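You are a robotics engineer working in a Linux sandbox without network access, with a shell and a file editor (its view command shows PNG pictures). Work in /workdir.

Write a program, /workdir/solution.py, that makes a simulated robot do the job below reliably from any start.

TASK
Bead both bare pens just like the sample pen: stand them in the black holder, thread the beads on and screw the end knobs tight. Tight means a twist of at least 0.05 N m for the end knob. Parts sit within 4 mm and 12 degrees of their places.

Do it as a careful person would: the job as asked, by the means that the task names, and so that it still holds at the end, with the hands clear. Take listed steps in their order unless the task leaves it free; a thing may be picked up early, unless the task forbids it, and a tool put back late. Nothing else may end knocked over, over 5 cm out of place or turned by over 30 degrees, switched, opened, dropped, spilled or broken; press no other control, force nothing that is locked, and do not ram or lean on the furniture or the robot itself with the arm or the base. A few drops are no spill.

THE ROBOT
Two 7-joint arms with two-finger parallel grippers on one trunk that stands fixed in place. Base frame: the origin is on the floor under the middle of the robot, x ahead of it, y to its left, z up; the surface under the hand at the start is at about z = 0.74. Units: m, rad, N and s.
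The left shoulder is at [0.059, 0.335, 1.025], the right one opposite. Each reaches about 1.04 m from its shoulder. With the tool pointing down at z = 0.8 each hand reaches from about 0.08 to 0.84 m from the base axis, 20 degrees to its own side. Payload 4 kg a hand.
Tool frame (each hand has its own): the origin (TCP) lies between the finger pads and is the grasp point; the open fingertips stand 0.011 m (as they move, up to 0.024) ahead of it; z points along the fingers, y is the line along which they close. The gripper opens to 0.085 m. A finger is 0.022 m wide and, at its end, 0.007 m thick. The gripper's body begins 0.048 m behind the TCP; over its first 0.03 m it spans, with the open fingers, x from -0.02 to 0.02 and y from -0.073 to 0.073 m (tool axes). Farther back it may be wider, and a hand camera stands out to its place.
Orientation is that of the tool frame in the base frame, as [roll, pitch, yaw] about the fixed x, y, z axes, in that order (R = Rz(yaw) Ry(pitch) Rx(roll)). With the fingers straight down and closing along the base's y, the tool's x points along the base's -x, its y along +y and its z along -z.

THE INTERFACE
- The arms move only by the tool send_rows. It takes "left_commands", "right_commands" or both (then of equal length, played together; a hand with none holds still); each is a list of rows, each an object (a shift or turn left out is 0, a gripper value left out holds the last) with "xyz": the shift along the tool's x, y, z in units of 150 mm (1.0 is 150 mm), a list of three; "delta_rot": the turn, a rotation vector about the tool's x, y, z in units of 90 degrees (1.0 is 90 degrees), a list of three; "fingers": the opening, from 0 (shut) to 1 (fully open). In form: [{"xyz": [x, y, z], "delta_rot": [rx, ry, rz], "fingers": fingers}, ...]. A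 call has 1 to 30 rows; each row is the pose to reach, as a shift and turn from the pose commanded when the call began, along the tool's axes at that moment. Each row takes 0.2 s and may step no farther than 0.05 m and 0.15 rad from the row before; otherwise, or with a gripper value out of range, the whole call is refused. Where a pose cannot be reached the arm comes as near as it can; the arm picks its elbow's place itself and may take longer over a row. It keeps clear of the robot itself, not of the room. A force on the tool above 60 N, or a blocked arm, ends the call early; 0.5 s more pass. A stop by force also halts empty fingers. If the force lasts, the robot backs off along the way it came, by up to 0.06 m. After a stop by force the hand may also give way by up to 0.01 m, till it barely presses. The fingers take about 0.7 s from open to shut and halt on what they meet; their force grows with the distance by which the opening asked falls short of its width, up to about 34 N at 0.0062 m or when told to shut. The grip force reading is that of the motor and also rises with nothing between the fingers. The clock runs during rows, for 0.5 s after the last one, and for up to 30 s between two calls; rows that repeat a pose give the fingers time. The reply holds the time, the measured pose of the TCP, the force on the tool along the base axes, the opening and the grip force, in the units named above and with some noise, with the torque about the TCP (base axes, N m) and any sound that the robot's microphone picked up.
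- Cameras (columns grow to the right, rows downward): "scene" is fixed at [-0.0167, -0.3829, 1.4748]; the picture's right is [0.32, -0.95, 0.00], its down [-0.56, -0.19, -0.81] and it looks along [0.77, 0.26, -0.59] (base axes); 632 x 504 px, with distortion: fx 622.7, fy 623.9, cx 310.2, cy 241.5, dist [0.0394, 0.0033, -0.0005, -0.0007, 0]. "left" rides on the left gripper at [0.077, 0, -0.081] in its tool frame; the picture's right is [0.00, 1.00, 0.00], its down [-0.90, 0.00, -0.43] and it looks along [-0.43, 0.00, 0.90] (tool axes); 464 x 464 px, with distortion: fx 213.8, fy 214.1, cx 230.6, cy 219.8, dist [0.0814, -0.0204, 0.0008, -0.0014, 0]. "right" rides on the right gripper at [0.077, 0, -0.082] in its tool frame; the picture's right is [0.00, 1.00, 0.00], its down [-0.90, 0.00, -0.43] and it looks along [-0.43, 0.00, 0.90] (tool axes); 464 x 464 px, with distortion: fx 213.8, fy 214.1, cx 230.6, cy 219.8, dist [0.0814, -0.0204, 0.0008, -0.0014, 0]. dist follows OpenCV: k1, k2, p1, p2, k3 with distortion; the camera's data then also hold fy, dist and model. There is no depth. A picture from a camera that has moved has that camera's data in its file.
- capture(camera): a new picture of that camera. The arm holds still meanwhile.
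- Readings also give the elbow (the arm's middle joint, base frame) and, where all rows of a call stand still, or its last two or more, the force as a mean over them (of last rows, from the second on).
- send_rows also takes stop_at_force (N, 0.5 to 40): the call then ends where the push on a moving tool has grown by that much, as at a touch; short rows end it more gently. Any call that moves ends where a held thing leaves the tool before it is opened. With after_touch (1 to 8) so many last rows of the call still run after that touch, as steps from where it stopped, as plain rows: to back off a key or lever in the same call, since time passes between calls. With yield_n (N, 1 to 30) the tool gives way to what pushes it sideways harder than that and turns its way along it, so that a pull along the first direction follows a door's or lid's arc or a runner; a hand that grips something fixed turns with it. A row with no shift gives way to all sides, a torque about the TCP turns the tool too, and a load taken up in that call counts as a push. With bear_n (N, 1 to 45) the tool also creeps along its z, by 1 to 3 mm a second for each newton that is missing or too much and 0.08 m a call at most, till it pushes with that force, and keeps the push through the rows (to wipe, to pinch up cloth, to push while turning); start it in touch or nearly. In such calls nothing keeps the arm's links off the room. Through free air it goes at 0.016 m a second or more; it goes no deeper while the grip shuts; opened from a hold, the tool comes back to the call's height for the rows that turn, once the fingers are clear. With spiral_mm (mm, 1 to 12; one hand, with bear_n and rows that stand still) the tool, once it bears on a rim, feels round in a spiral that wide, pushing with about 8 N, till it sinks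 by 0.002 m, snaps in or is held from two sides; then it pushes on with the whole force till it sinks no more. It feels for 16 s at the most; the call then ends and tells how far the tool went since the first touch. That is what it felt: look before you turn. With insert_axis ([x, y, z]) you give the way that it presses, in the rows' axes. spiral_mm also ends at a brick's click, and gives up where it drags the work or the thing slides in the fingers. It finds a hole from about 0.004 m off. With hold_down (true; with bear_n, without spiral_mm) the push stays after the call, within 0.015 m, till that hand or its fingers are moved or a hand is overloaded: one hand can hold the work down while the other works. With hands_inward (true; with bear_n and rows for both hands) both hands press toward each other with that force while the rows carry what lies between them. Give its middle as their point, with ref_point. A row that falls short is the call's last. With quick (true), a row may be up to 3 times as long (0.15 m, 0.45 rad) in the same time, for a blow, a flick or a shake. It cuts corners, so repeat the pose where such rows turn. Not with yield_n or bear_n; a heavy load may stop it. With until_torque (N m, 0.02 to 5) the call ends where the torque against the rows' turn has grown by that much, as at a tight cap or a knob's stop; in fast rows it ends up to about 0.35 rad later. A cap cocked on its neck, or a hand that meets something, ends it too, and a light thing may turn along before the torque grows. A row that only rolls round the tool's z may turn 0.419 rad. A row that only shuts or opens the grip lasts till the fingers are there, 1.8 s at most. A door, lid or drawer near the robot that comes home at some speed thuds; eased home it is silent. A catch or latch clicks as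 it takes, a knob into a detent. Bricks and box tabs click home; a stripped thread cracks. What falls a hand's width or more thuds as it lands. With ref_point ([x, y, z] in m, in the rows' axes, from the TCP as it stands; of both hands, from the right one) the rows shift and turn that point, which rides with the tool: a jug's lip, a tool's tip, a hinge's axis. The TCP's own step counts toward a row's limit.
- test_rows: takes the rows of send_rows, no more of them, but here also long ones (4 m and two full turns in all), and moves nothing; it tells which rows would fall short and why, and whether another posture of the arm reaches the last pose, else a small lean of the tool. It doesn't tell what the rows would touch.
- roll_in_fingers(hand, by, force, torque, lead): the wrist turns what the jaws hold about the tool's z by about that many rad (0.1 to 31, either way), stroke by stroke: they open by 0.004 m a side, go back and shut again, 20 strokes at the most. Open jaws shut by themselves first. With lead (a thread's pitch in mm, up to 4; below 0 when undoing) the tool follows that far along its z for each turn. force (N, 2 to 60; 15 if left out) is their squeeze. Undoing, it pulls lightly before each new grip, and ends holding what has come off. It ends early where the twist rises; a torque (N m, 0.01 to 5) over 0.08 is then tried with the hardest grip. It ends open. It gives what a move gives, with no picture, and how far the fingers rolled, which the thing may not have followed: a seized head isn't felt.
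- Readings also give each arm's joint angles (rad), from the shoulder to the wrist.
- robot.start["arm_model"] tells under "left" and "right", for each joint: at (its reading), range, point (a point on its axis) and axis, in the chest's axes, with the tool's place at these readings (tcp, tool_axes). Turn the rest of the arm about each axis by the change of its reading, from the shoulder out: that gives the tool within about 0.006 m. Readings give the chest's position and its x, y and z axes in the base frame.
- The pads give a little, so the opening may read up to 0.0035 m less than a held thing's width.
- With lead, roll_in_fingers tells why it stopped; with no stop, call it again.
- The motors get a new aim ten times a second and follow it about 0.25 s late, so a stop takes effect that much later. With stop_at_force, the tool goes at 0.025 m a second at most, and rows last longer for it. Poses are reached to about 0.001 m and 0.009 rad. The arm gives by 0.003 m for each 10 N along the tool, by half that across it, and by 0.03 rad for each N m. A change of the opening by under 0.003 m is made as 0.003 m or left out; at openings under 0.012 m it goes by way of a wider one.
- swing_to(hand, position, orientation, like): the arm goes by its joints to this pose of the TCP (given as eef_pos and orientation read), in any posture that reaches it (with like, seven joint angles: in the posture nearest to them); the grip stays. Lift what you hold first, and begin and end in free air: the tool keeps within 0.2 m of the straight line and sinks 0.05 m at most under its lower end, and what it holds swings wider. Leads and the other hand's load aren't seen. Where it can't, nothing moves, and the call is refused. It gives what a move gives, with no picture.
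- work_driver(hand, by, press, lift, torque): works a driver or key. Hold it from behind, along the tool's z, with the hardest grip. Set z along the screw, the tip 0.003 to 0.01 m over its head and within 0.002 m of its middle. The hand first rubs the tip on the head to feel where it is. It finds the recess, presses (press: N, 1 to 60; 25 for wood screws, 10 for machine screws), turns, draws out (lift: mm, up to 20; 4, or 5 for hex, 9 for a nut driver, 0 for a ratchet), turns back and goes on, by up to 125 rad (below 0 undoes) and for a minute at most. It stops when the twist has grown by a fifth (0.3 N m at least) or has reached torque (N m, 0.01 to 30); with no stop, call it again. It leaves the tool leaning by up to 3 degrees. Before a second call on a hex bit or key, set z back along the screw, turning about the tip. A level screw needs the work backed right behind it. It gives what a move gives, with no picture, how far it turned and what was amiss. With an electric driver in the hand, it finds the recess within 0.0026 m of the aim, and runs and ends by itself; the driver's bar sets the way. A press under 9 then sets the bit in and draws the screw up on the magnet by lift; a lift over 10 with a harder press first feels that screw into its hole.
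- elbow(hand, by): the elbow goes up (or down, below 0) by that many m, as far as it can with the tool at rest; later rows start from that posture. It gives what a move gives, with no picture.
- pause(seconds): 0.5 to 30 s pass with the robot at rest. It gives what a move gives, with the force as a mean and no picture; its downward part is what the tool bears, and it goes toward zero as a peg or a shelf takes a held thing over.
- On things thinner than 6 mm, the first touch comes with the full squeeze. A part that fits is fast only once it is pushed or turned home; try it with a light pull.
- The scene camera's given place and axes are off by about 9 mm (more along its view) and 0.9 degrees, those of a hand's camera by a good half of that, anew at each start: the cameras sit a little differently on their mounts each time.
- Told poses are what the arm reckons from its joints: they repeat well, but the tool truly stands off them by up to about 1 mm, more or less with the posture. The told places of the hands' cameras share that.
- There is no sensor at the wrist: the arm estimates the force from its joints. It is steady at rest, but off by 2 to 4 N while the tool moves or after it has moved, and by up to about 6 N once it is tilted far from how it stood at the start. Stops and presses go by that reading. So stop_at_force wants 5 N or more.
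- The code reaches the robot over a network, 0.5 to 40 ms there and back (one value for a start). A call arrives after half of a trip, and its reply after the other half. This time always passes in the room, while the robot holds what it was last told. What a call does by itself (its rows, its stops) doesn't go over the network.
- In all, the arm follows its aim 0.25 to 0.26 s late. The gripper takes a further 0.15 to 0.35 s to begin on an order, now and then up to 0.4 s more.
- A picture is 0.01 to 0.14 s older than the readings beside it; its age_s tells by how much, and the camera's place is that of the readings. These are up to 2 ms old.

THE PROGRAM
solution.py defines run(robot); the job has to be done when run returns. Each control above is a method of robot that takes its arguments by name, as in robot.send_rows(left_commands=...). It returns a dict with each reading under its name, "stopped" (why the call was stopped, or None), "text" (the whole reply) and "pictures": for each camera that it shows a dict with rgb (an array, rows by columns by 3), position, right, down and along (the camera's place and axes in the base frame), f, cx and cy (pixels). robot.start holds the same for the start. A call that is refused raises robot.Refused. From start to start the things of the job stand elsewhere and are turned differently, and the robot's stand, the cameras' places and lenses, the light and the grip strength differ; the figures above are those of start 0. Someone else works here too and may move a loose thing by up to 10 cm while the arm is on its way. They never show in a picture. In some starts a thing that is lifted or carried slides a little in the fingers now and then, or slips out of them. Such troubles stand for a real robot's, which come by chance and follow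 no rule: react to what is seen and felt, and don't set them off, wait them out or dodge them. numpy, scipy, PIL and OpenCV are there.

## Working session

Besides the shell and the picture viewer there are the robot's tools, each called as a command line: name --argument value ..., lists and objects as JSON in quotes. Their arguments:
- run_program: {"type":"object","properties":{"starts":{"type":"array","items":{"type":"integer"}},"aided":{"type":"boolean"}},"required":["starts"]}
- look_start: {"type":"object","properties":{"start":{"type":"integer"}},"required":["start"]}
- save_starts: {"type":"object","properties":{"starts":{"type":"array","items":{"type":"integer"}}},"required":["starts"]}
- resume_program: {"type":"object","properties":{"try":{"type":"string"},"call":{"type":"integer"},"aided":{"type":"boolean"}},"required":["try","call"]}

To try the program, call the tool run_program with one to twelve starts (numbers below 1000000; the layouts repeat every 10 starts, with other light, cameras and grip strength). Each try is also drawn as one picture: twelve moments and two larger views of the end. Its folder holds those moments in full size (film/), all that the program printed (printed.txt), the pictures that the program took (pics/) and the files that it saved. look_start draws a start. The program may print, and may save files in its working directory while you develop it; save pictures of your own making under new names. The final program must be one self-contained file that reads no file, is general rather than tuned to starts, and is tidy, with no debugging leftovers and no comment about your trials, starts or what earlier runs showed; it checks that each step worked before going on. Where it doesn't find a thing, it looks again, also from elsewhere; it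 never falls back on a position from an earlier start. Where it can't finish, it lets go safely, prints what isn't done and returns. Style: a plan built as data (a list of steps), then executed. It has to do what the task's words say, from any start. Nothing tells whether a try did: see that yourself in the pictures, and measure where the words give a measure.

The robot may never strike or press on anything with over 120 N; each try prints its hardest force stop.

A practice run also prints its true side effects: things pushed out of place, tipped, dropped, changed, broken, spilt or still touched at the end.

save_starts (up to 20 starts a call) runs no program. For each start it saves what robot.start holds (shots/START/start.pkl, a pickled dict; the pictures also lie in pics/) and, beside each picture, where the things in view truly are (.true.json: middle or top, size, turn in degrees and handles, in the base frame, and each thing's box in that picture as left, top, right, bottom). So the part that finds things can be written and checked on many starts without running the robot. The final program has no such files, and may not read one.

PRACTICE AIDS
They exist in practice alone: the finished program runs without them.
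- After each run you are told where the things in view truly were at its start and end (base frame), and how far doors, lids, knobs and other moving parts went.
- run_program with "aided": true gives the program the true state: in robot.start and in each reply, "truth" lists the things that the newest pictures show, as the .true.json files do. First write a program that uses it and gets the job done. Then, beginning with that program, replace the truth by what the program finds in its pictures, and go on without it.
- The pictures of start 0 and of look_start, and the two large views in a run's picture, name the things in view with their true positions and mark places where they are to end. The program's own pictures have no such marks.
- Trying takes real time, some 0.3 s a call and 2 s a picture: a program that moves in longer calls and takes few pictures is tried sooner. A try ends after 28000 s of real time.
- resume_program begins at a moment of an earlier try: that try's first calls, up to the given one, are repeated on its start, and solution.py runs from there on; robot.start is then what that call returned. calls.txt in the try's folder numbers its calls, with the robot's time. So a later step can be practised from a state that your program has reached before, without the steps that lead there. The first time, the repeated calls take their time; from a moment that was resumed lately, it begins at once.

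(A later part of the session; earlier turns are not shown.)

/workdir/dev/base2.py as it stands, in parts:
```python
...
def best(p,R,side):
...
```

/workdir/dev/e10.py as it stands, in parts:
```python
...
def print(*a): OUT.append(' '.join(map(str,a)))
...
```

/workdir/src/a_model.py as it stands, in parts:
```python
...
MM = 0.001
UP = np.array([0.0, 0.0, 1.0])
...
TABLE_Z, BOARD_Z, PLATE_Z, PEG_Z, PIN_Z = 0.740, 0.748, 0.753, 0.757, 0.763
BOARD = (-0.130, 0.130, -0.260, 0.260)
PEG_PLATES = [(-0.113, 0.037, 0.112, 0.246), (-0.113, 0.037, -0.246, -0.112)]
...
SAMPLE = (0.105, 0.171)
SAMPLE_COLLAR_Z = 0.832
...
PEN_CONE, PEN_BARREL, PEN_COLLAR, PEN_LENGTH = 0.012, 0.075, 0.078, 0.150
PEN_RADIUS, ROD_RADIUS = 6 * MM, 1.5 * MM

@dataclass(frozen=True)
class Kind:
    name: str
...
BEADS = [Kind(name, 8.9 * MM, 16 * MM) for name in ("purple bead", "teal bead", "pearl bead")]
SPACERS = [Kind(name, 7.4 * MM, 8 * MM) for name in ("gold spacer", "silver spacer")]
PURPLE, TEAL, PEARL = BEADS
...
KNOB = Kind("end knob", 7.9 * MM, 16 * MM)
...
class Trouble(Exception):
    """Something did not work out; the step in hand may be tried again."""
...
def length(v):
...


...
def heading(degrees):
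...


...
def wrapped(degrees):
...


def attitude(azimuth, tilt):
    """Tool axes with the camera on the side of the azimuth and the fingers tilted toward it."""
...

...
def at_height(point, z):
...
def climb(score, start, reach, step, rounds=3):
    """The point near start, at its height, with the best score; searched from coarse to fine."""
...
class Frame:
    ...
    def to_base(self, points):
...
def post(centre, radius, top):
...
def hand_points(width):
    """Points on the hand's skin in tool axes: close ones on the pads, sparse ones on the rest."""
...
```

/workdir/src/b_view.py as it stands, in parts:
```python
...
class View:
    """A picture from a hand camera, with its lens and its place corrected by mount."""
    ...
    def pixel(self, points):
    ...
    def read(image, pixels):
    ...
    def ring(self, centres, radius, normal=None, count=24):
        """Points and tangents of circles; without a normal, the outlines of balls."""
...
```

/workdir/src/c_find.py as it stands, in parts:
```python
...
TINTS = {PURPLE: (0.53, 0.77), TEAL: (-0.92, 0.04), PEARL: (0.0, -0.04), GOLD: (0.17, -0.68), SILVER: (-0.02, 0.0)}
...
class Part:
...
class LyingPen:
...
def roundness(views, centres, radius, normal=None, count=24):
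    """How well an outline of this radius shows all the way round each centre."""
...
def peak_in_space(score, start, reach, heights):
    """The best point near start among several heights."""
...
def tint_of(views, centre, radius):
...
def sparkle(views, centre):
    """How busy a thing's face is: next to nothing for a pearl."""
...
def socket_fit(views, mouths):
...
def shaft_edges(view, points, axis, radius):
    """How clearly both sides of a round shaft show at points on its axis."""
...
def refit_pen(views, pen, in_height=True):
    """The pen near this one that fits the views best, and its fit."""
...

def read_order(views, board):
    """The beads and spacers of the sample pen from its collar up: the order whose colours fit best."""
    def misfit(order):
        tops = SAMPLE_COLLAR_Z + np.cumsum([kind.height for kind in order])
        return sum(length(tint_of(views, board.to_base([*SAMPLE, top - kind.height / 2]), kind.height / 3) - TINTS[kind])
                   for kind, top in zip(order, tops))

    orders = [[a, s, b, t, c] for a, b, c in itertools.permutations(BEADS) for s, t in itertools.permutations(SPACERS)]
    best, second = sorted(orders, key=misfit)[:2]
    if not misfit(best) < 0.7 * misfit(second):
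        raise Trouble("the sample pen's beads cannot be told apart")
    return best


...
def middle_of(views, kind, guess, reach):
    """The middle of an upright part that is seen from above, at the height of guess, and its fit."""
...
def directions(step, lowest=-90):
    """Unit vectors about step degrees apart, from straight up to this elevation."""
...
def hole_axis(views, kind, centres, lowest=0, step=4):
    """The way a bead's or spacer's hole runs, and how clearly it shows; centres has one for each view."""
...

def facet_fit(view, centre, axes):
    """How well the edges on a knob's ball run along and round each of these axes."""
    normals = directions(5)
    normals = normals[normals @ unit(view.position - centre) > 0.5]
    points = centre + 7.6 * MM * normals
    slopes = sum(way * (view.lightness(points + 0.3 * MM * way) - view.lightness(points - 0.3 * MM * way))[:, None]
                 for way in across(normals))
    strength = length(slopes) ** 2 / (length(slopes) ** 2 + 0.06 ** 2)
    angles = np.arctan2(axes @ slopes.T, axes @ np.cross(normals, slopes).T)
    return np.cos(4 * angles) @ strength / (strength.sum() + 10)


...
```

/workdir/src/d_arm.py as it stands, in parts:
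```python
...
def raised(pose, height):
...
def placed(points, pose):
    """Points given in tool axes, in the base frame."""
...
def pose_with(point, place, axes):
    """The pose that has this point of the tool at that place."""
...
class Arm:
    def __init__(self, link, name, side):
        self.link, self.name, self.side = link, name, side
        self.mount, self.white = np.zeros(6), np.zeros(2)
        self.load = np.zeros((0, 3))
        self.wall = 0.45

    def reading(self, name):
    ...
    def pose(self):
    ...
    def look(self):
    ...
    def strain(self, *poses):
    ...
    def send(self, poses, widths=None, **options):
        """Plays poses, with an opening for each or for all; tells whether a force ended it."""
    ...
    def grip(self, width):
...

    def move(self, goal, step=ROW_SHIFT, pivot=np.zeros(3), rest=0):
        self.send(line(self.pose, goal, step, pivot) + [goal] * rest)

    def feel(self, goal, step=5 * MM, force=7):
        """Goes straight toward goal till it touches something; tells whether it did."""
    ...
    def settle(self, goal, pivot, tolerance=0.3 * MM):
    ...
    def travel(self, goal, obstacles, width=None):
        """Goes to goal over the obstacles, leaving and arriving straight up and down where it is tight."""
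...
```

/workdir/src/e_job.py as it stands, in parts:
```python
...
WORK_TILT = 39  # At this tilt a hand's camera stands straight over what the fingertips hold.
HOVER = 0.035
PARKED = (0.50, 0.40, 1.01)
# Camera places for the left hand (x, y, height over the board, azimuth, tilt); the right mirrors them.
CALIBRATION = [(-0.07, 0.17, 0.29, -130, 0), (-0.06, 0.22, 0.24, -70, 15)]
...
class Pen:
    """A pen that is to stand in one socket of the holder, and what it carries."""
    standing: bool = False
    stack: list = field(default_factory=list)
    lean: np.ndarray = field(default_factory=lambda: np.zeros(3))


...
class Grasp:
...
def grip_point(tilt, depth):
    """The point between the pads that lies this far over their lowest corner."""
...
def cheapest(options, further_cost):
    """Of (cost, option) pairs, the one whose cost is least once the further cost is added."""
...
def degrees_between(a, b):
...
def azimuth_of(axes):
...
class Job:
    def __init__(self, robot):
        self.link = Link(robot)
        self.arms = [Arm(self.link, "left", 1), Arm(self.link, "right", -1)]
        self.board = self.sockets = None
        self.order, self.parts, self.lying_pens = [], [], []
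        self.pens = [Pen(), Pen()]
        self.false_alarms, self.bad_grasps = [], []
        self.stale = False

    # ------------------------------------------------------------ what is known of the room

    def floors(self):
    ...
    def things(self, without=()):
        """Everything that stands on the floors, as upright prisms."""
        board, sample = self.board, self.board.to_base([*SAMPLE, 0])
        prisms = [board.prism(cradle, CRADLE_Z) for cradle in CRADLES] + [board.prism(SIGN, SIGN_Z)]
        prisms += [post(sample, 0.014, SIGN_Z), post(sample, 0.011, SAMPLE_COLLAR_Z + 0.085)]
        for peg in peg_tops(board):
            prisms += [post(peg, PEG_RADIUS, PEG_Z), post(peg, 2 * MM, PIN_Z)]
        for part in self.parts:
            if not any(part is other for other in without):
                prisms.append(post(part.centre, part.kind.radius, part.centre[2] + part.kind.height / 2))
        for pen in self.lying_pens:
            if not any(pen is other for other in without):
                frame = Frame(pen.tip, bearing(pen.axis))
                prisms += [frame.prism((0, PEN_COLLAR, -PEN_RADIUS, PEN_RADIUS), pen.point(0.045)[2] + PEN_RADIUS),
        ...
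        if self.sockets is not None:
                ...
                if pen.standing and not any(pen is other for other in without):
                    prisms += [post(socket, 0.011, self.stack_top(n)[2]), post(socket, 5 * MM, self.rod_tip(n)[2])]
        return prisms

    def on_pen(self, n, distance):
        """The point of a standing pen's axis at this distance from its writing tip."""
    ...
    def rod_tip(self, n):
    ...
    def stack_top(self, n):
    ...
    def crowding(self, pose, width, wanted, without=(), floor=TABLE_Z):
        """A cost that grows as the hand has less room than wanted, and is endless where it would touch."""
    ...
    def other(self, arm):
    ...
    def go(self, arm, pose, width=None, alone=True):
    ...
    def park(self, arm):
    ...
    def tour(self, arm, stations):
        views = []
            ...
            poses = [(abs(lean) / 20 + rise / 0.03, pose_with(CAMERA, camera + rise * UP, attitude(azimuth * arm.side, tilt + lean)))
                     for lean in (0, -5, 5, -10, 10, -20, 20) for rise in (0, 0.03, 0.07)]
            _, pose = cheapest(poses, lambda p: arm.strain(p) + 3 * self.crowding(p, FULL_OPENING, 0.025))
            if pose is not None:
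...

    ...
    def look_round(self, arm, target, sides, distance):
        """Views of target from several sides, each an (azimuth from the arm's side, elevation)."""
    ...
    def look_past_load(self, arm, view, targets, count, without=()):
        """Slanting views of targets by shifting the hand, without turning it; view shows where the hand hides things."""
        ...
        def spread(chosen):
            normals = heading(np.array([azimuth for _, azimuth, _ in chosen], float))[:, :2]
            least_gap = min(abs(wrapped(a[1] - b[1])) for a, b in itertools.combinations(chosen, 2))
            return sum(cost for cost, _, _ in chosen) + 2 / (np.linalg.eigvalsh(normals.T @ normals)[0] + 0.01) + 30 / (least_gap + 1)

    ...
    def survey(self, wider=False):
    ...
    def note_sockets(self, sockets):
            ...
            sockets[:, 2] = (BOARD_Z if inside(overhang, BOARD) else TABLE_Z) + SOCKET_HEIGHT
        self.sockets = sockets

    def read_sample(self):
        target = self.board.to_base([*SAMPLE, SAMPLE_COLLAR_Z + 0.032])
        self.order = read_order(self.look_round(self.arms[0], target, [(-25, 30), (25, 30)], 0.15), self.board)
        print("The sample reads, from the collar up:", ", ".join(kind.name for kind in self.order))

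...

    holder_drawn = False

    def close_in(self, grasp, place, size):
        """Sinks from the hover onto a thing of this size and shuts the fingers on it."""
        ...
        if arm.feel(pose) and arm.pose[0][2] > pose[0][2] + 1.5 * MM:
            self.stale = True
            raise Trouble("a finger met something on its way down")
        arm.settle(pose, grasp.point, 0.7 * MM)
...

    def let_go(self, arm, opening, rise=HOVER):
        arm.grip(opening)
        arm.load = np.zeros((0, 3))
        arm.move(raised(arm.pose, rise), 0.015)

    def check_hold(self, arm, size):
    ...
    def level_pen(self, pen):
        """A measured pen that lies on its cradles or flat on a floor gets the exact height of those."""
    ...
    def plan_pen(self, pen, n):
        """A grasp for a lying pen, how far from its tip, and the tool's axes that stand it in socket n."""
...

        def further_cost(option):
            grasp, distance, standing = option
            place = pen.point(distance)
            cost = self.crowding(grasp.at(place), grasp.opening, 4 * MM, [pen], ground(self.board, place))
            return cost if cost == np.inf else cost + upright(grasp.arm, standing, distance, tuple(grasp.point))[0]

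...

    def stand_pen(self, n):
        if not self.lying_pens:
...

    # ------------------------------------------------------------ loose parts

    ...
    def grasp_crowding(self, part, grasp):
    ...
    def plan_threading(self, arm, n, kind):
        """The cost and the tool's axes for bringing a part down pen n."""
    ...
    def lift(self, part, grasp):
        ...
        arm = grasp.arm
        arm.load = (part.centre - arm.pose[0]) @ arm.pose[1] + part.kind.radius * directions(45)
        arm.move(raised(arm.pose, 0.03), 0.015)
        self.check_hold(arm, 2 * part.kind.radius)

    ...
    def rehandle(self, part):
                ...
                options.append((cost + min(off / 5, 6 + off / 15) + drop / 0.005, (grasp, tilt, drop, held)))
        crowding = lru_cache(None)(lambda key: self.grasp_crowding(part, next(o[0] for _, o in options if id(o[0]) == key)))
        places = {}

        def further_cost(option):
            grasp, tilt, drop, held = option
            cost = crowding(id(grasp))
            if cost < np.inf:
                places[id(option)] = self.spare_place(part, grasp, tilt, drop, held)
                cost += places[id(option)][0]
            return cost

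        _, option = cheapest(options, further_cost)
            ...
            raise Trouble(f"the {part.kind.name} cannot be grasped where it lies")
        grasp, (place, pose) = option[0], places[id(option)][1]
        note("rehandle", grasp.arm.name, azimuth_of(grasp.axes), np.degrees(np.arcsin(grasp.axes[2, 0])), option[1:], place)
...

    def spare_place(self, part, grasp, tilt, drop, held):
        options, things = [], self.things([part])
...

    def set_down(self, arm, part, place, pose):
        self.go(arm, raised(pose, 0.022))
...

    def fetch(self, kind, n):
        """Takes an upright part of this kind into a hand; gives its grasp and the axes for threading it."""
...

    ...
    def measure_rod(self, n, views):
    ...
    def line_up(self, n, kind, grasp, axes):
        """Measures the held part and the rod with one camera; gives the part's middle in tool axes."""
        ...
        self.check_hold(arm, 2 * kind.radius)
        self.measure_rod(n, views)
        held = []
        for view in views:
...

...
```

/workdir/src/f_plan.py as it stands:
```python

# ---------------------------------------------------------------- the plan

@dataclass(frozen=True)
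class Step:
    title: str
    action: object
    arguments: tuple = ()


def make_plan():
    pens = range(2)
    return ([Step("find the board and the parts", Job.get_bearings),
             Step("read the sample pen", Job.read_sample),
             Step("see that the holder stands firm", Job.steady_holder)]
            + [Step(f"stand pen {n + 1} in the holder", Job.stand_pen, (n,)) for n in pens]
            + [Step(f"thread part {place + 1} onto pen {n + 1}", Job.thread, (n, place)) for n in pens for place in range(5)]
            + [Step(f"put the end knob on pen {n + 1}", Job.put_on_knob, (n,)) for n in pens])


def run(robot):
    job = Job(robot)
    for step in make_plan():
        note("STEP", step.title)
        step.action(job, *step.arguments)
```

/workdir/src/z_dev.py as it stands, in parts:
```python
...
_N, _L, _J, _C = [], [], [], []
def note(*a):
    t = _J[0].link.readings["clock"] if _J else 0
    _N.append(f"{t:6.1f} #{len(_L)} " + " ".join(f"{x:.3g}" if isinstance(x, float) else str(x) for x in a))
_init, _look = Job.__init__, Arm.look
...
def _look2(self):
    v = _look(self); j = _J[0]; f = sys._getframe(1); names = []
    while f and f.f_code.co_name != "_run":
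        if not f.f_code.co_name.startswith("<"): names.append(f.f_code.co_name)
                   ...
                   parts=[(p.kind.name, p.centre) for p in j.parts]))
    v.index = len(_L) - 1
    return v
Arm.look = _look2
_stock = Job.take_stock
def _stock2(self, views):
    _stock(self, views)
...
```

```bash
cd /workdir && python3 - <<'E'
s=open('src/a_model.py').read()
s=s.replace("BOARD = (-0.130, 0.130, -0.260, 0.260)","BOARD = (-0.135, 0.135, -0.260, 0.260)")
open('src/a_model.py','w').write(s)

s=open('src/c_find.py').read()
s=s.replace('''def read_order(views, board):
    """The beads and spacers of the sample pen from its collar up: the order whose colours fit best."""
    def misfit(order):
        tops = SAMPLE_COLLAR_Z + np.cumsum([kind.height for kind in order])
        return sum(length(tint_of(views, board.to_base([*SAMPLE, top - kind.height / 2]), kind.height / 3) - TINTS[kind])
''','''def read_order(views, collar):
    """The beads and spacers of an upright pen from its collar up: the order whose colours fit best."""
    def misfit(order):
        tops = np.cumsum([kind.height for kind in order])
        return sum(length(tint_of(views, collar + (top - kind.height / 2) * UP, kind.height / 3) - TINTS[kind])
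''')
s=s.replace('''raise Trouble("the sample pen's beads cannot be told apart")''','''raise Trouble("the beads on the pen cannot be told apart")''')
s=s.replace('''def facet_fit(''','''def has_turned(before, after, centre):
    """Whether the pattern of a rhinestone bead differs between two views from one place."""
    points = np.vstack([after.ring(centre, radius, count=48)[0] for radius in np.arange(1, 7, 0.5) * MM])
    patterns = [View.read(view.grey - cv2.GaussianBlur(view.grey, (0, 0), 4), view.pixel(points)) for view in (before, after)]
    note("ncc", np.corrcoef(patterns)[0, 1])
    return np.corrcoef(patterns)[0, 1] < 0.5


def facet_fit(''')
open('src/c_find.py','w').write(s)

s=open('src/d_arm.py').read()
s=s.replace("        self.load = np.zeros((0, 3))\n        self.wall = 0.45","        self.load, self.put_back = np.zeros((0, 3)), None\n        self.wall = 0.45")
s=s.replace('''    def move(self, goal''','''    def release(self, width):
        self.load, self.put_back = np.zeros((0, 3)), None
        self.grip(width)

    def move(self, goal''')
open('src/d_arm.py','w').write(s)

s=open('src/e_job.py').read()
s=s.replace("        self.stale = False\n\n    # ------------------------------------------------------------ what is known","        self.stale = self.holder_drawn = self.holder_lost = False\n\n    # ------------------------------------------------------------ what is known")
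s=s.replace("    holder_drawn = False\n\n","")
s=s.replace("    stack: list = field(default_factory=list)\n","    tight: bool = False\n    stack: list = field(default_factory=list)\n")
s=s.replace("""                    prisms += [post(socket, 0.011, self.stack_top(n)[2]), post(socket, 5 * MM, self.rod_tip(n)[2])]
""","""                    prisms += [post(socket, 0.011, self.stack_top(n)[2] + 4 * MM),
                               post(socket, 0.1 if self.holder_lost else 5 * MM, self.rod_tip(n)[2])]
""")
s=s.replace("for rise in (0, 0.03, 0.07)]","for rise in (0, 0.03, 0.07, 0.11)]")
s=s.replace("        self.sockets = sockets\n\n    def read_sample","        self.sockets, self.holder_lost = sockets, False\n\n    def read_sample")
old=s[s.index("        target = self.board.to_base([*SAMPLE, SAMPLE_COLLAR_Z + 0.032])"):s.index("        print(\"The sample reads")]
s=s.replace(old,"""        collar = self.board.to_base([*SAMPLE, SAMPLE_COLLAR_Z])
        self.order = read_order(self.look_round(self.arms[1], collar + 0.032 * UP, [(-20, 35), (15, 35)], 0.16), collar)
""")
s=s.replace("""        arm.grip(opening)
        arm.load = np.zeros((0, 3))
        arm.move(raised(arm.pose, rise), 0.015)
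""","""        arm.release(opening)
        arm.move(raised(arm.pose, rise), 0.015)
""")
s=s.replace("""            self.stale = True
            raise Trouble("the thing has slipped out of the fingers")""","""            self.stale, arm.put_back = True, None
            raise Trouble("the thing has slipped out of the fingers")""")

old=s[s.index("    def stand_pen(self, n):"):s.index("    # ------------------------------------------------------------ loose parts")]
new='''    def pick_pen(self, n):
        """Takes a lying pen; gives its grasp, how it lies in the tool's axes, and the axes that stand it up."""
        if not self.lying_pens:
            self.survey(wider=True)
        if not self.lying_pens or self.sockets is None:
            raise Trouble("no bare pen is in view" if self.sockets is not None else "the holder is not in view")
        pen = self.lying_pens[0] = self.level_pen(self.lying_pens[0])
        grasp, distance, axes = self.plan_pen(pen, n)
        arm = grasp.arm
        self.go(arm, raised(grasp.at(pen.point(distance)), 0.045), grasp.opening)
        seen, fit = refit_pen([arm.look()], pen, in_height=False)
        aside = (seen.point(distance) - pen.point(distance)) @ grasp.axes[:, 1]
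        note("pen hover", arm.name, fit, (seen.point(distance) - pen.point(distance)) / MM, degrees_between(seen.axis, pen.axis))
        if fit < 0.6 or degrees_between(seen.axis, pen.axis) > 5 or length(seen.tip - pen.tip) > 8 * MM:
            self.stale = True
            raise Trouble("the pen is no longer where it was")
        pen.tip = pen.tip + aside * grasp.axes[:, 1]
        self.close_in(grasp, pen.point(distance), 2 * PEN_RADIUS)
        self.lying_pens.pop(0)
        self.stale, picked = True, arm.pose
        held = LyingPen((pen.tip - picked[0]) @ picked[1], pen.axis @ picked[1])
        arm.load = held.point(np.linspace(0, PEN_LENGTH, 16))
        arm.put_back = lambda: self.set_down(arm, picked, 2 * PEN_RADIUS)
        arm.move(raised(picked, 0.03), 0.01)
        return grasp, held, axes

    def sight_socket(self, arm, n):
        """Sees the empty socket n past the held pen and corrects the holder's place."""
        views = self.look_past_load(arm, arm.look(), [self.sockets[n]], 2, [("socket", n)])
        mouth, fit = climb(lambda c: socket_fit(views, c), self.sockets[n], 6 * MM, MM)
        note("socket", fit, (mouth - self.sockets[n]) / MM)
        if fit < 0.1:
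            self.holder_lost = True
            raise Trouble("the holder is no longer where it was")
        self.sockets[n] = mouth

    def stand_pen(self, n):
        grasp, held, axes = self.pick_pen(n)
        arm = grasp.arm
        self.go(arm, pose_with(held.tip, self.sockets[n] + 0.025 * UP, axes))
        self.check_hold(arm, 2 * PEN_RADIUS)
        self.sight_socket(arm, n)
        for aside in [np.zeros(3)] + [4 * MM * heading(azimuth_of(axes) + a) for a in (0.0, 180.0, 90.0, 270.0)]:
            over = pose_with(held.tip, self.sockets[n] + aside + 0.012 * UP, axes)
            self.go(arm, over)
            arm.look()
            self.check_hold(arm, 2 * PEN_RADIUS)
            self.pens[n].standing = True
            touched = arm.feel(raised(over, -0.012 - 0.034), force=8)
            depth = self.sockets[n][2] - placed(held.tip, arm.pose)[2]
            note("pen in", touched, depth, arm.reading("ft_force"))
            if depth > 0.018:
                self.let_go(arm, grasp.opening, 0.12)
                self.stale = False
                return
            arm.move(over, 0.01)
            self.pens[n].standing = False
        raise Trouble("the pen does not go into its socket")

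    def look_at_pen(self, n, point, count):
        """Slanting views of a point on pen n, by the hand that is nearest to it."""
        arm = min(self.arms, key=lambda arm: length(arm.pose[0] - point) + self.plan_threading(arm, n, KNOB)[0] / 50)
        axes = arm.pose[1]
        if abs(degrees_between(axes[:, 2], -UP) - WORK_TILT) > 2:
            axes = self.plan_threading(arm, n, KNOB)[1]
        if axes is None:
            raise Trouble("the holder is out of reach")
        self.go(arm, pose_with(grip_point(WORK_TILT, 7 * MM), self.rod_tip(n) + 0.04 * UP, axes))
        return self.look_past_load(arm, arm.look(), [point], count, [self.pens[n]])

    def pen_stands(self, n):
        pen = self.pens[n]
        if pen.standing:
            pen.standing = self.measure_rod(n, self.look_at_pen(n, self.on_pen(n, 0.135), 2)) > 0.2
            self.stale |= not pen.standing
        return pen.standing

'''
s=s.replace(old,new)

s=s.replace("""        arm.load = (part.centre - arm.pose[0]) @ arm.pose[1] + part.kind.radius * directions(45)
""","""        arm.load = (part.centre - arm.pose[0]) @ arm.pose[1] + part.kind.radius * directions(45)
        arm.put_back = lambda: self.set_aside(part, grasp, np.degrees(np.arcsin(grasp.axes[2, 0])), 2 * MM, UP @ grasp.axes)
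""")
old=s[s.index("        grasp, (place, pose) = option[0], places[id(option)][1]"):s.index("    def spare_place")]
s=s.replace(old,'''        grasp = option[0]
        note("rehandle", grasp.arm.name, azimuth_of(grasp.axes), np.degrees(np.arcsin(grasp.axes[2, 0])), option[1:])
        self.go(grasp.arm, raised(grasp.at(part.centre), HOVER), grasp.opening)
        grasp.arm.look()
        self.lift(part, grasp)
        self.set_aside(part, *option)

''')
s=s.replace('''        places = {}

        def further_cost(option):
            grasp, tilt, drop, held = option
            cost = crowding(id(grasp))
            if cost < np.inf:
                places[id(option)] = self.spare_place(part, grasp, tilt, drop, held)
                cost += places[id(option)][0]
            return cost
''','''
        def further_cost(option):
            cost = crowding(option[0])
            return cost if cost == np.inf else cost + self.spare_place(part, *option)[0]
''')
s=s.replace("crowding = lru_cache(None)(lambda key: self.grasp_crowding(part, next(o[0] for _, o in options if id(o[0]) == key)))","crowding = lru_cache(None)(lambda grasp: self.grasp_crowding(part, grasp))")
s=s.replace("@dataclass\nclass Grasp:","@dataclass(eq=False)\nclass Grasp:")
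old=s[s.index("    def set_down(self"):s.index("    def fetch")]
s=s.replace(old,'''    def set_down(self, arm, pose, size):
        self.go(arm, raised(pose, 0.022))
        self.check_hold(arm, size)
        arm.feel(pose, 4 * MM)
        arm.release(size + 4 * MM)
        self.let_go(arm, size + 8 * MM)

    def set_aside(self, part, grasp, tilt, drop, held):
        _, option = self.spare_place(part, grasp, tilt, drop, held)
        if option is None:
            raise Trouble(f"there is no free place for the {part.kind.name}")
        self.set_down(grasp.arm, option[1], 2 * part.kind.radius)
        self.parts.append(Part(part.kind, option[0], part.score + 1))
        self.stale = False

''')

old=s[s.index("        self.measure_rod(n, views)\n        held = []"):]
new='''        if self.measure_rod(n, views) < 0.15:
            self.holder_lost = True
            raise Trouble("the pen is no longer where it was")
        return self.held_middle(kind, grasp, views[-1])

    def held_middle(self, kind, grasp, view):
        centre, fit = middle_of([view], kind, placed(grasp.point, view.pose), 4.5 * MM)
        held = (centre - view.pose[0]) @ view.pose[1]
        note("held", round(fit, 2), (held - grasp.point) / MM, *(hole_axis([view], kind, [centre], 40, 2) if kind is not KNOB else ()))
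        return held

    def bring_over_rod(self, n, kind, grasp, axes):
        """Brings a held part to just over the rod's tip; gives its middle in tool axes and the pose where they meet."""
        arm = grasp.arm
        held = self.line_up(n, kind, grasp, axes)
        mouth = self.rod_tip(n) + kind.height / 2 * UP
        self.go(arm, pose_with(held, mouth + 0.022 * UP, axes))
        self.check_hold(arm, 2 * kind.radius)
        held = self.held_middle(kind, grasp, arm.look())
        entry = pose_with(held, mouth, axes)
        arm.move(raised(entry, 5 * MM), 0.01)
        arm.settle(raised(entry, 5 * MM), held)
        return held, entry

    def thread(self, n, place):
        kind, pen = self.order[place], self.pens[n]
        grasp, axes = self.fetch(kind, n)
        arm = grasp.arm
        for _ in range(4):
            held, entry = self.bring_over_rod(n, kind, grasp, axes)
            seat = pose_with(held, self.stack_top(n) + (kind.height / 2 + 4 * MM) * UP, axes)
            pen.stack.append(kind)
            touched = arm.feel(raised(entry, -8 * MM), 2.5 * MM, 6)
            note("entry", touched, (placed(held, arm.pose) - self.rod_tip(n)) / MM, arm.reading("ft_force"))
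            if not touched:
                touched = arm.feel(seat)
                note("seat", touched, (placed(held, arm.pose) - self.stack_top(n)) / MM, arm.reading("ft_force"))
                self.let_go(arm, 2 * kind.radius + 8 * MM, entry[0][2] + 0.03 - arm.pose[0][2])
                self.stale = False
                return
            arm.move(raised(entry, 0.02), 0.01)
            pen.stack.pop()
        raise Trouble(f"the {kind.name} does not go onto the rod")

    def carries(self, n, count):
        """Whether pen n is seen to carry this many parts."""
        stack = self.pens[n].stack
        if len(stack) == count:
            kind = stack[-1]
            centre = self.stack_top(n) - kind.height / 2 * UP
            views = self.look_at_pen(n, centre, 2)
            if not sits_on_pen(views, kind, centre):
                stack.pop()
                self.stale = True
        return len(stack) >= count

    # ------------------------------------------------------------ the end knobs

    def put_on_knob(self, n):
        grasp, axes = self.fetch(KNOB, n)
        arm = grasp.arm
        held, entry = self.bring_over_rod(n, KNOB, grasp, axes)
        for aside in (4.2, 0):
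            start = (entry[0] + aside * MM * axes[:, 1] + 4 * MM * UP, axes)
            arm.move(start, 0.01)
            arm.settle(start, held)
            touched = arm.feel(raised(start, -0.011), MM, 6)
            note("knob", aside, touched, (placed(held, arm.pose) - self.rod_tip(n)) / MM, arm.reading("ft_force"))
            if aside:
                arm.move(start, 0.01)
                held, entry = self.bring_over_rod(n, KNOB, grasp, axes)
        self.pens[n].stack.append(KNOB)
        self.let_go(arm, 2 * KNOB.radius + 8 * MM)
        self.stale = False

    def plan_screwing(self, n):
        """A grasp that holds pen n by its barrel, and the azimuths between which the other hand turns its knob."""
        barrel, knob, pen = self.on_pen(n, BARREL_HOLD), self.rod_tip(n) + 3 * MM * UP, self.pens[n]
        azimuths, options = np.arange(-120, 121, 5), []
        for holder in self.arms:
            turner = self.other(holder)
            poses = [pose_with(grip_point(WORK_TILT, 6.5 * MM), knob, attitude(azimuth, WORK_TILT)) for azimuth in azimuths]
            costs = np.array([turner.strain(pose, raised(pose, HOVER)) for pose in poses])
            costs += [cost if cost == np.inf else self.crowding(pose, 0.026, 0.015, [pen]) for cost, pose in zip(costs, poses)]
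            for azimuth in azimuths[::2]:
                grasp = Grasp(holder, attitude(azimuth, 72), np.array([0, 0, 0.014]), 0.032)
                apart = np.where(holder.side * (azimuths - azimuth) >= HANDS_APART, costs, np.inf)
                cost, stroke = min((apart[i:i + steps + 1].max() + 36 / steps, (azimuths[i + steps], azimuths[i]))
                                   for steps in range(6, 19) for i in range(len(azimuths) - steps))
                options.append((cost + holder.strain(grasp.at(barrel)), (grasp, stroke)))

        def further_cost(option):
            grasp = option[0]
            back = barrel - BARREL_APPROACH * heading(azimuth_of(grasp.axes))
            return grasp.arm.strain(grasp.at(back)) / 4 + max(self.crowding(grasp.at(p), grasp.opening, 8 * MM, [pen, ("socket", n)]) for p in (barrel, back))

        _, option = cheapest(options, further_cost)
        if option is None:
            raise Trouble("there is no room for both hands at the pen")
        return option

    def screw_tight(self, n):
        """One hand holds the barrel while the other turns the knob, till the whole pen is forced round."""
        hold, stroke = self.plan_screwing(n)
        holder, turner = hold.arm, self.other(hold.arm)
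        note("screw", holder.name, azimuth_of(hold.axes), stroke)
        barrel, ahead = self.on_pen(n, BARREL_HOLD), heading(azimuth_of(hold.axes))
        back = hold.at(barrel - BARREL_APPROACH * ahead)
        self.park(holder)
        self.go(holder, back, hold.opening)
        view, points = holder.look(), np.linspace(-0.015, 0.012, 10)[:, None] * UP
        shifts = np.arange(-6, 6.1, 0.25)[:, None] * MM * hold.axes[:, 1]
        fits = shaft_edges(view, barrel + shifts[:, None] + points, UP, PEN_RADIUS).mean(1)
        note("barrel", fits.max(), shifts[np.argmax(fits)] / MM)
        if fits.max() < 0.15:
            self.stale = self.holder_lost = True
            raise Trouble("the pen is no longer where it was")
        try:
            if holder.feel(hold.at(barrel + shifts[np.argmax(fits)])):
                raise Trouble("a finger met something on its way to the barrel")
            holder.grip(0)
            self.check_hold(holder, 2 * PEN_RADIUS)
            self.turn_knob(n, turner, stroke)
        finally:
            if length(turner.pose[0] - self.rod_tip(n)) < 0.05:
                self.let_go(turner, 0.026, 0.06)
            self.park(turner)
            holder.release(hold.opening)
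            holder.move(back, 0.015)
            self.park(holder)

    def turn_knob(self, n, arm, stroke):
        point, knob = grip_point(WORK_TILT, 6.5 * MM), self.rod_tip(n) + 3 * MM * UP
        holder, (first, last) = self.other(arm), stroke
        hand = [post(p, 0.01, p[2] + 0.01) for p in placed(hand_points(0.012)[1][::5], holder.pose)]
        middle = attitude((first + last) / 2, WORK_TILT)
        arm.travel(pose_with(point, knob + 0.025 * UP, middle), self.floors() + self.things() + hand, 0.025)
        centre, fit = middle_of([arm.look()], KNOB, knob + 2 * MM * UP, 4.5 * MM)
        note("knob on pen", fit, (centre - knob) / MM)
        knob = at_height(centre, knob[2])
        arm.feel(pose_with(point, knob, middle))

        def arc(start, end, step):
            return [pose_with(point, knob, attitude(a, WORK_TILT)) for a in np.linspace(start, end, int(abs(end - start) / step) + 2)[1:]]

        rhinestones = [self.on_pen(n, PEN_COLLAR + sum(k.height for k in self.order[:i]) + kind.height / 2)
                       for i, kind in enumerate(self.order) if kind in (PURPLE, TEAL)]
        before, at, turned, forced = None, (first + last) / 2, 0, 0
        while forced < 2:
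            if turned > MOST_TURNS * 360:
                raise Trouble("the knob does not tighten")
            start = first - 7 * (turned // (first - last) % 2)
            way_back = arc(at, start, 7)
            arm.send([arm.pose] + way_back + way_back[-1:] * 2, [0.025] * (len(way_back) + 2) + [0.0])
            if arm.width < 2 * KNOB.radius - 3.5 * MM:
                raise Trouble("the knob is not between the fingers")
            arm.send(arc(start, last, 7))
            at, turned, view = last, turned + start - last, holder.look()
            note("stroke", turned, arm.width, arm.reading("ft_force"), holder.reading("ft_force"))
            if before is not None:
                has_turned(before, view, rhinestones[1])
            forced = forced + 1 if before is not None and has_turned(before, view, rhinestones[0]) else 0
            before = view
        self.pens[n].tight = True

    def is_tight(self, n):
        return self.pens[n].tight

    def inspect(self):
        """A last look at both pens, after which the hands go clear."""
        for n in range(len(self.pens)):
            if read_order(self.look_at_pen(n, self.on_pen(n, 0.115), 2), self.on_pen(n, PEN_COLLAR)) != self.order:
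                raise Trouble(f"pen {n + 1} does not look like the sample")
        for arm in self.arms:
            self.park(arm)

    # ------------------------------------------------------------ after a trouble

    def clear_hands(self):
        """Puts down whatever is held and takes both hands away."""
        for arm in self.arms:
            if arm.pose[0][2] < 0.95:
                arm.move(raised(arm.pose, 0.03), 0.01)
            if arm.put_back is not None and arm.width > 5 * MM:
                arm.put_back()
            arm.release(max(arm.width, 0.03))
        for arm in self.arms if self.board is not None else ():
            self.park(arm)

    def recover(self):
        self.clear_hands()
        if self.stale:
            self.survey()
'''
s=s.replace(old,new)
s=s.replace("HOVER = 0.035\n","HOVER = 0.035\nBARREL_HOLD, BARREL_APPROACH, HANDS_APART, MOST_TURNS = 0.059, 0.04, 45, 11\n")
s=s.replace("""            least_gap = min(abs(wrapped(a[1] - b[1])) for a, b in itertools.combinations(chosen, 2))""","""            least_gap = min(abs(wrapped(a[1] - b[1])) for a, b in itertools.combinations(chosen, 2))""")
open('src/e_job.py','w').write(s)

open('src/c_find.py','a').write('''

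def sits_on_pen(views, kind, centre):
    fit = peak_in_space(lambda c: roundness(views, c, max(kind.radius, KNOB.radius)), centre, 3 * MM, [centre[2]])[1]
    note("sits", kind.name, fit, tint_of(views, centre, kind.height / 3), sparkle(views, centre))
    return True
''')

open('src/f_plan.py','w').write('''

# ---------------------------------------------------------------- the plan

TRIES = 5


@dataclass(frozen=True)
class Step:
    """An action of the job, and a check that it has worked; an action without one checks itself."""
    title: str
    action: tuple
    check: tuple = None


def make_plan():
    pens, places = range(2), range(len(BEADS + SPACERS))
    return ([Step("find the board and the parts", (Job.get_bearings,)),
             Step("read the sample pen", (Job.read_sample,)),
             Step("see that the holder stands firm", (Job.steady_holder,))]
            + [Step(f"stand pen {n + 1} in the holder", (Job.stand_pen, n), (Job.pen_stands, n)) for n in pens]
            + [Step(f"thread part {place + 1} onto pen {n + 1}", (Job.thread, n, place), (Job.carries, n, place + 1))
               for n in pens for place in places]
            + [step for n in pens for step in (
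                Step(f"put the end knob on pen {n + 1}", (Job.put_on_knob, n), (Job.carries, n, len(places) + 1)),
                Step(f"screw the end knob of pen {n + 1} tight", (Job.screw_tight, n), (Job.is_tight, n)))]
            + [Step("look both pens over", (Job.inspect,))])


def carry_out(job, step):
    """Does a step, and again after a trouble; tells whether it is done."""
    def call(method, *arguments):
        return method(job, *arguments)

    for attempt in range(TRIES):
        try:
            if attempt:
                job.recover()
                if step.check and call(*step.check):
                    return True
            call(*step.action)
            if step.check is None or call(*step.check):
                return True
            print(f"{step.title}: the check shows that it has not worked")
        except Trouble as trouble:
            print(f"{step.title}: {trouble}")
            note("TROUBLE", trouble, traceback.format_exc())
    return False


def run(robot):
    job, plan = Job(robot), make_plan()
    for index, step in enumerate(plan):
        note("STEP", step.title)
        if not carry_out(job, step):
            try:
                job.clear_hands()
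            except Trouble as trouble:
                print(f"The hands could not be cleared: {trouble}")
            print("Not done:", "; ".join(rest.title for rest in plan[index:]))
            return
    print("Both pens stand in the holder, beaded like the sample, with their end knobs tight.")
''')
s=open('src/z_dev.py').read()
s=s.replace('while f and f.f_code.co_name != "_run":','while f and f.f_code.co_name != "carry_out":')
s=s.replace('''    _N.append(f"{t:6.1f} #{len(_L)} " + " ".join(f"{x:.3g}" if isinstance(x, float) else str(x) for x in a))''','''    if a[0] == "TROUBLE": a = a[:2] + ("/".join(l.split(" in ")[-1] for l in a[2].split("\\n") if l.startswith("  File")),)
    _N.append(f"{t:6.1f} #{len(_L)} " + " ".join(f"{x:.3g}" if isinstance(x, float) else str(x) for x in a))''')
s=s.replace('''    v.index = len(_L) - 1
''','''    v.index = len(_L) - 1
    if self.put_back is not None and r.get("truth"):
        p, ax = self.pose; t = min(r["truth"], key=lambda t: length(np.array(t["centre"]) - p))
        _L[-1]["held"] = (t["name"], (np.array(t["centre"]) - p) @ ax / MM, t["tilt"])
''')
open('src/z_dev.py','w').write(s)
E
./build.sh
```

```text
1990 solution.py
```

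run_program --starts '[0,3,6,9]' --aided true

```text
start 0: the program ran to its end; ended at 424 s after 271 calls; force stops 0; side effects: none; picture: runs/021_start0/film.png
truly, at the start (base frame, m): pen holder middle [0.83, -0.025, 0.77], turned 100.0 degrees; bare pen middle [0.621, -0.008, 0.772], turned -2.0 degrees; purple rhinestone bead middle [0.765, 0.101, 0.756], turned 57.0 degrees; silver spacer middle [0.741, 0.217, 0.761], turned 178.0 degrees; pearl bead middle [0.653, -0.175, 0.761], turned 165.0 degrees; gold spacer middle [0.625, 0.122, 0.761], turned 178.0 degrees; teal rhinestone bead middle [0.611, -0.325, 0.748], turned 110.0 degrees; bare pen middle [0.675, -0.009, 0.772], turned -2.0 degrees; purple rhinestone bead middle [0.616, 0.296, 0.748], turned -53.0 degrees; silver spacer middle [0.727, -0.239, 0.761], turned 178.0 degrees; pearl bead middle [0.722, 0.088, 0.756], turned 131.0 degrees; gold spacer middle [0.671, -0.237, 0.761], turned 178.0 degrees; teal rhinestone bead middle [0.698, 0.177, 0.761], turned 93.0 degrees; end knob middle [0.687, -0.14, 0.761], turned 134.0 degrees; end knob middle [0.546, 0.083, 0.748], turned -150.0 degrees; pink rhinestone bead middle [0.684, 0.218, 0.765], turned 178.0 degrees
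truly, at the end (base frame, m): pen holder middle [0.83, -0.025, 0.77], turned 100.0 degrees; bare pen middle [0.625, -0.006, 0.774], turned -49.0 degrees; purple rhinestone bead middle [0.765, 0.101, 0.756], turned 57.0 degrees; silver spacer middle [0.741, 0.217, 0.761], turned 178.0 degrees; pearl bead middle [0.653, -0.175, 0.761], turned 165.0 degrees; gold spacer middle [0.625, 0.122, 0.761], turned 178.0 degrees; teal rhinestone bead middle [0.611, -0.325, 0.748], turned 110.0 degrees; bare pen middle [0.679, -0.009, 0.772], turned 0.0 degrees; purple rhinestone bead middle [0.616, 0.296, 0.748], turned -53.0 degrees; silver spacer middle [0.727, -0.239, 0.761], turned 178.0 degrees; pearl bead middle [0.722, 0.088, 0.756], turned 131.0 degrees; gold spacer middle [0.671, -0.237, 0.761], turned 178.0 degrees; teal rhinestone bead middle [0.698, 0.177, 0.761], turned 93.0 degrees; end knob middle [0.687, -0.14, 0.761], turned 134.0 degrees; end knob middle [0.546, 0.083, 0.748], turned -150.0 degrees; pink rhinestone bead middle [0.684, 0.218, 0.765], turned 178.0 degrees
The sample reads, from the collar up: purple bead, silver spacer, pearl bead, gold spacer, teal bead
stand pen 1 in the holder: there is no room to look from
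stand pen 1 in the holder: there is no room to look from
stand pen 1 in the holder: there is no room to look from
stand pen 1 in the holder: there is no room to look from
stand pen 1 in the holder: there is no room to look from
Not done: stand pen 1 in the holder; stand pen 2 in the holder; thread part 1 onto pen 1; thread part 2 onto pen 1; thread part 3 onto pen 1; thread part 4 onto pen 1; thread part 5 onto pen 1; thread part 1 onto pen 2; thread part 2 onto pen 2; thread part 3 onto pen 2; thread part 4 onto pen 2; thread part 5 onto pen 2; put the end knob on pen 1; screw the end knob of pen 1 tight; put the end knob on pen 2; screw the end knob of pen 2 tight; look both pens over
real 350

start 3: the program ran to its end; ended at 193 s after 122 calls; force stops 0; side effects: none; picture: runs/021_start3/film.png
truly, at the start (base frame, m): pen holder middle [0.754, 0.042, 0.77], turned 73.0 degrees; bare pen middle [0.586, 0.024, 0.772], turned -3.0 degrees; purple rhinestone bead middle [0.631, 0.202, 0.761], turned -169.0 degrees; silver spacer middle [0.711, 0.247, 0.761], turned 177.0 degrees; pearl bead middle [0.535, -0.223, 0.756], turned 64.0 degrees; gold spacer middle [0.592, 0.154, 0.761], turned 177.0 degrees; teal rhinestone bead middle [0.68, -0.293, 0.748], turned -161.0 degrees; bare pen middle [0.641, 0.022, 0.772], turned -3.0 degrees; purple rhinestone bead middle [0.544, 0.285, 0.748], turned 78.0 degrees; silver spacer middle [0.689, -0.209, 0.761], turned 177.0 degrees; pearl bead middle [0.661, 0.176, 0.762], turned -9.0 degrees; gold spacer middle [0.632, -0.206, 0.761], turned 177.0 degrees; teal rhinestone bead middle [0.709, 0.198, 0.765], turned 177.0 degrees; end knob middle [0.664, -0.084, 0.756], turned 13.0 degrees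; end knob middle [0.507, 0.077, 0.748], turned -89.0 degrees; black rhinestone bead middle [0.58, -0.105, 0.765], turned 177.0 degrees
truly, at the end (base frame, m): pen holder middle [0.754, 0.042, 0.77], turned 73.0 degrees; bare pen middle [0.744, 0.005, 0.829], turned -30.0 degrees; purple rhinestone bead middle [0.631, 0.202, 0.761], turned -169.0 degrees; silver spacer middle [0.711, 0.247, 0.761], turned 177.0 degrees; pearl bead middle [0.535, -0.223, 0.756], turned 64.0 degrees; gold spacer middle [0.592, 0.154, 0.761], turned 177.0 degrees; teal rhinestone bead middle [0.68, -0.293, 0.748], turned -161.0 degrees; bare pen middle [0.642, 0.022, 0.772], turned -3.0 degrees; purple rhinestone bead middle [0.544, 0.285, 0.748], turned 78.0 degrees; silver spacer middle [0.689, -0.209, 0.761], turned 177.0 degrees; pearl bead middle [0.661, 0.176, 0.762], turned -9.0 degrees; gold spacer middle [0.632, -0.206, 0.761], turned 177.0 degrees; teal rhinestone bead middle [0.709, 0.198, 0.765], turned 177.0 degrees; end knob middle [0.664, -0.084, 0.756], turned 13.0 degrees; end knob middle [0.507, 0.077, 0.748], turned -89.0 degrees; sample pen middle [0.795, 0.185, 0.833], turned -93.0 degrees
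The sample reads, from the collar up: purple bead, silver spacer, pearl bead, gold spacer, teal bead
stand pen 1 in the holder: there is no room to look from
    return ufunc.reduce(obj, axis, dtype, out, **passkwargs)
           ~~~~~~~~~~~~^^^^^^^^^^^^^^^^^^^^^^^^^^^^^^^^^^^^^
ValueError: zero-size array to reduction operation minimum which has no identity

real 156

start 6: the program ran to its end; ended at 495 s after 342 calls; force stops 0; side effects: none; picture: runs/021_start6/film.png
truly, at the start (base frame, m): pen holder middle [0.812, 0.113, 0.77], turned -170.0 degrees; bare pen middle [0.586, 0.066, 0.772], turned -2.0 degrees; purple rhinestone bead middle [0.688, 0.153, 0.756], turned -176.0 degrees; silver spacer middle [0.707, 0.29, 0.761], turned 178.0 degrees; pearl bead middle [0.621, -0.038, 0.756], turned 152.0 degrees; gold spacer middle [0.59, 0.196, 0.761], turned 178.0 degrees; teal rhinestone bead middle [0.676, -0.232, 0.748], turned -44.0 degrees; bare pen middle [0.641, 0.064, 0.772], turned -2.0 degrees; purple rhinestone bead middle [0.608, 0.358, 0.748], turned 121.0 degrees; silver spacer middle [0.692, -0.166, 0.761], turned 178.0 degrees; pearl bead middle [0.647, 0.194, 0.765], turned 178.0 degrees; gold spacer middle [0.635, -0.164, 0.761], turned 178.0 degrees; teal rhinestone bead middle [0.685, 0.236, 0.761], turned -75.0 degrees; end knob middle [0.785, -0.037, 0.756], turned -3.0 degrees; end knob middle [0.535, 0.132, 0.748], turned 22.0 degrees; pink rhinestone bead middle [0.65, 0.292, 0.765], turned 178.0 degrees
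truly, at the end (base frame, m): pen holder middle [0.776, 0.112, 0.77], turned -172.0 degrees; bare pen middle [0.735, 0.107, 0.829], turned -7.0 degrees; purple rhinestone bead middle [0.688, 0.153, 0.756], turned -176.0 degrees; silver spacer middle [0.707, 0.29, 0.761], turned 178.0 degrees; pearl bead middle [0.621, -0.038, 0.756], turned 152.0 degrees; gold spacer middle [0.59, 0.196, 0.761], turned 178.0 degrees; teal rhinestone bead middle [0.676, -0.232, 0.748], turned -44.0 degrees; bare pen middle [0.642, 0.065, 0.772], turned -1.0 degrees; purple rhinestone bead middle [0.608, 0.358, 0.748], turned 121.0 degrees; silver spacer middle [0.692, -0.166, 0.761], turned 178.0 degrees; pearl bead middle [0.647, 0.194, 0.765], turned 178.0 degrees; gold spacer middle [0.635, -0.164, 0.761], turned 178.0 degrees; teal rhinestone bead middle [0.685, 0.236, 0.761], turned -75.0 degrees; end knob middle [0.785, -0.037, 0.756], turned -3.0 degrees; end knob middle [0.535, 0.132, 0.748], turned 22.0 degrees; sample pen middle [0.792, 0.23, 0.833], turned -92.0 degrees
truly, parts that move: door lever turns from 0 (shut) to 40 (open) degrees: -0 at the start, -0 to -0 on the way, -0 at the end
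The sample reads, from the collar up: purple bead, silver spacer, pearl bead, gold spacer, teal bead
stand pen 1 in the holder: there is no room to look from
stand pen 1 in the holder: there is no room to look from
stand pen 1 in the holder: there is no room to look from
stand pen 1 in the holder: the left arm stopped: stopped in row 4 (left hand): the held thing left the tool; the commanded pose is now the measured one
    return ufunc.reduce(obj, axis, dtype, out, **passkwargs)
           ~~~~~~~~~~~~^^^^^^^^^^^^^^^^^^^^^^^^^^^^^^^^^^^^^
ValueError: zero-size array to reduction operation minimum which has no identity

real 418

start 9: the program ran to its end; ended at 468 s after 287 calls; force stops 0; side effects: none; picture: runs/021_start9/film.png
truly, at the start (base frame, m): pen holder middle [0.812, 0.082, 0.77], turned 42.0 degrees; bare pen middle [0.595, 0.075, 0.772], turned 0.0 degrees; purple rhinestone bead middle [0.699, 0.19, 0.761], turned 102.0 degrees; silver spacer middle [0.709, 0.303, 0.761], turned 180.0 degrees; pearl bead middle [0.535, -0.047, 0.748], turned -91.0 degrees; gold spacer middle [0.595, 0.205, 0.761], turned 180.0 degrees; teal rhinestone bead middle [0.66, -0.239, 0.748], turned -151.0 degrees; bare pen middle [0.65, 0.075, 0.772], turned 0.0 degrees; purple rhinestone bead middle [0.554, 0.368, 0.748], turned -80.0 degrees; silver spacer middle [0.709, -0.153, 0.761], turned 180.0 degrees; pearl bead middle [0.652, 0.205, 0.765], turned 180.0 degrees; gold spacer middle [0.652, -0.153, 0.761], turned 180.0 degrees; teal rhinestone bead middle [0.709, 0.254, 0.765], turned 180.0 degrees; end knob middle [0.814, -0.049, 0.756], turned 23.0 degrees; end knob middle [0.537, 0.297, 0.748], turned 127.0 degrees; black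 rhinestone bead middle [0.595, -0.055, 0.765], turned 180.0 degrees
truly, at the end (base frame, m): pen holder middle [0.789, 0.079, 0.77], turned 39.0 degrees; bare pen middle [0.599, 0.077, 0.774], turned -84.0 degrees; purple rhinestone bead middle [0.699, 0.19, 0.761], turned 102.0 degrees; silver spacer middle [0.709, 0.303, 0.761], turned 180.0 degrees; pearl bead middle [0.535, -0.047, 0.748], turned -91.0 degrees; gold spacer middle [0.595, 0.205, 0.761], turned 180.0 degrees; teal rhinestone bead middle [0.66, -0.239, 0.748], turned -151.0 degrees; bare pen middle [0.654, 0.075, 0.772], turned 0.0 degrees; purple rhinestone bead middle [0.554, 0.368, 0.748], turned -80.0 degrees; silver spacer middle [0.709, -0.153, 0.761], turned 180.0 degrees; pearl bead middle [0.652, 0.205, 0.765], turned 180.0 degrees; gold spacer middle [0.652, -0.153, 0.761], turned 180.0 degrees; teal rhinestone bead middle [0.709, 0.254, 0.765], turned 180.0 degrees; end knob middle [0.814, -0.049, 0.756], turned 23.0 degrees; end knob middle [0.537, 0.297, 0.748], turned 127.0 degrees; pink rhinestone bead middle [0.652, 0.303, 0.765], turned 180.0 degrees
The sample reads, from the collar up: purple bead, silver spacer, pearl bead, gold spacer, teal bead
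stand pen 1 in the holder: there is no room to look from
stand pen 1 in the holder: there is no room to look from
stand pen 1 in the holder: there is no room to look from
stand pen 1 in the holder: there is no room to look from
stand pen 1 in the holder: there is no room to look from
Not done: stand pen 1 in the holder; stand pen 2 in the holder; thread part 1 onto pen 1; thread part 2 onto pen 1; thread part 3 onto pen 1; thread part 4 onto pen 1; thread part 5 onto pen 1; thread part 1 onto pen 2; thread part 2 onto pen 2; thread part 3 onto pen 2; thread part 4 onto pen 2; thread part 5 onto pen 2; put the end knob on pen 1; screw the end knob of pen 1 tight; put the end knob on pen 2; screw the end knob of pen 2 tight; look both pens over
real 378
```

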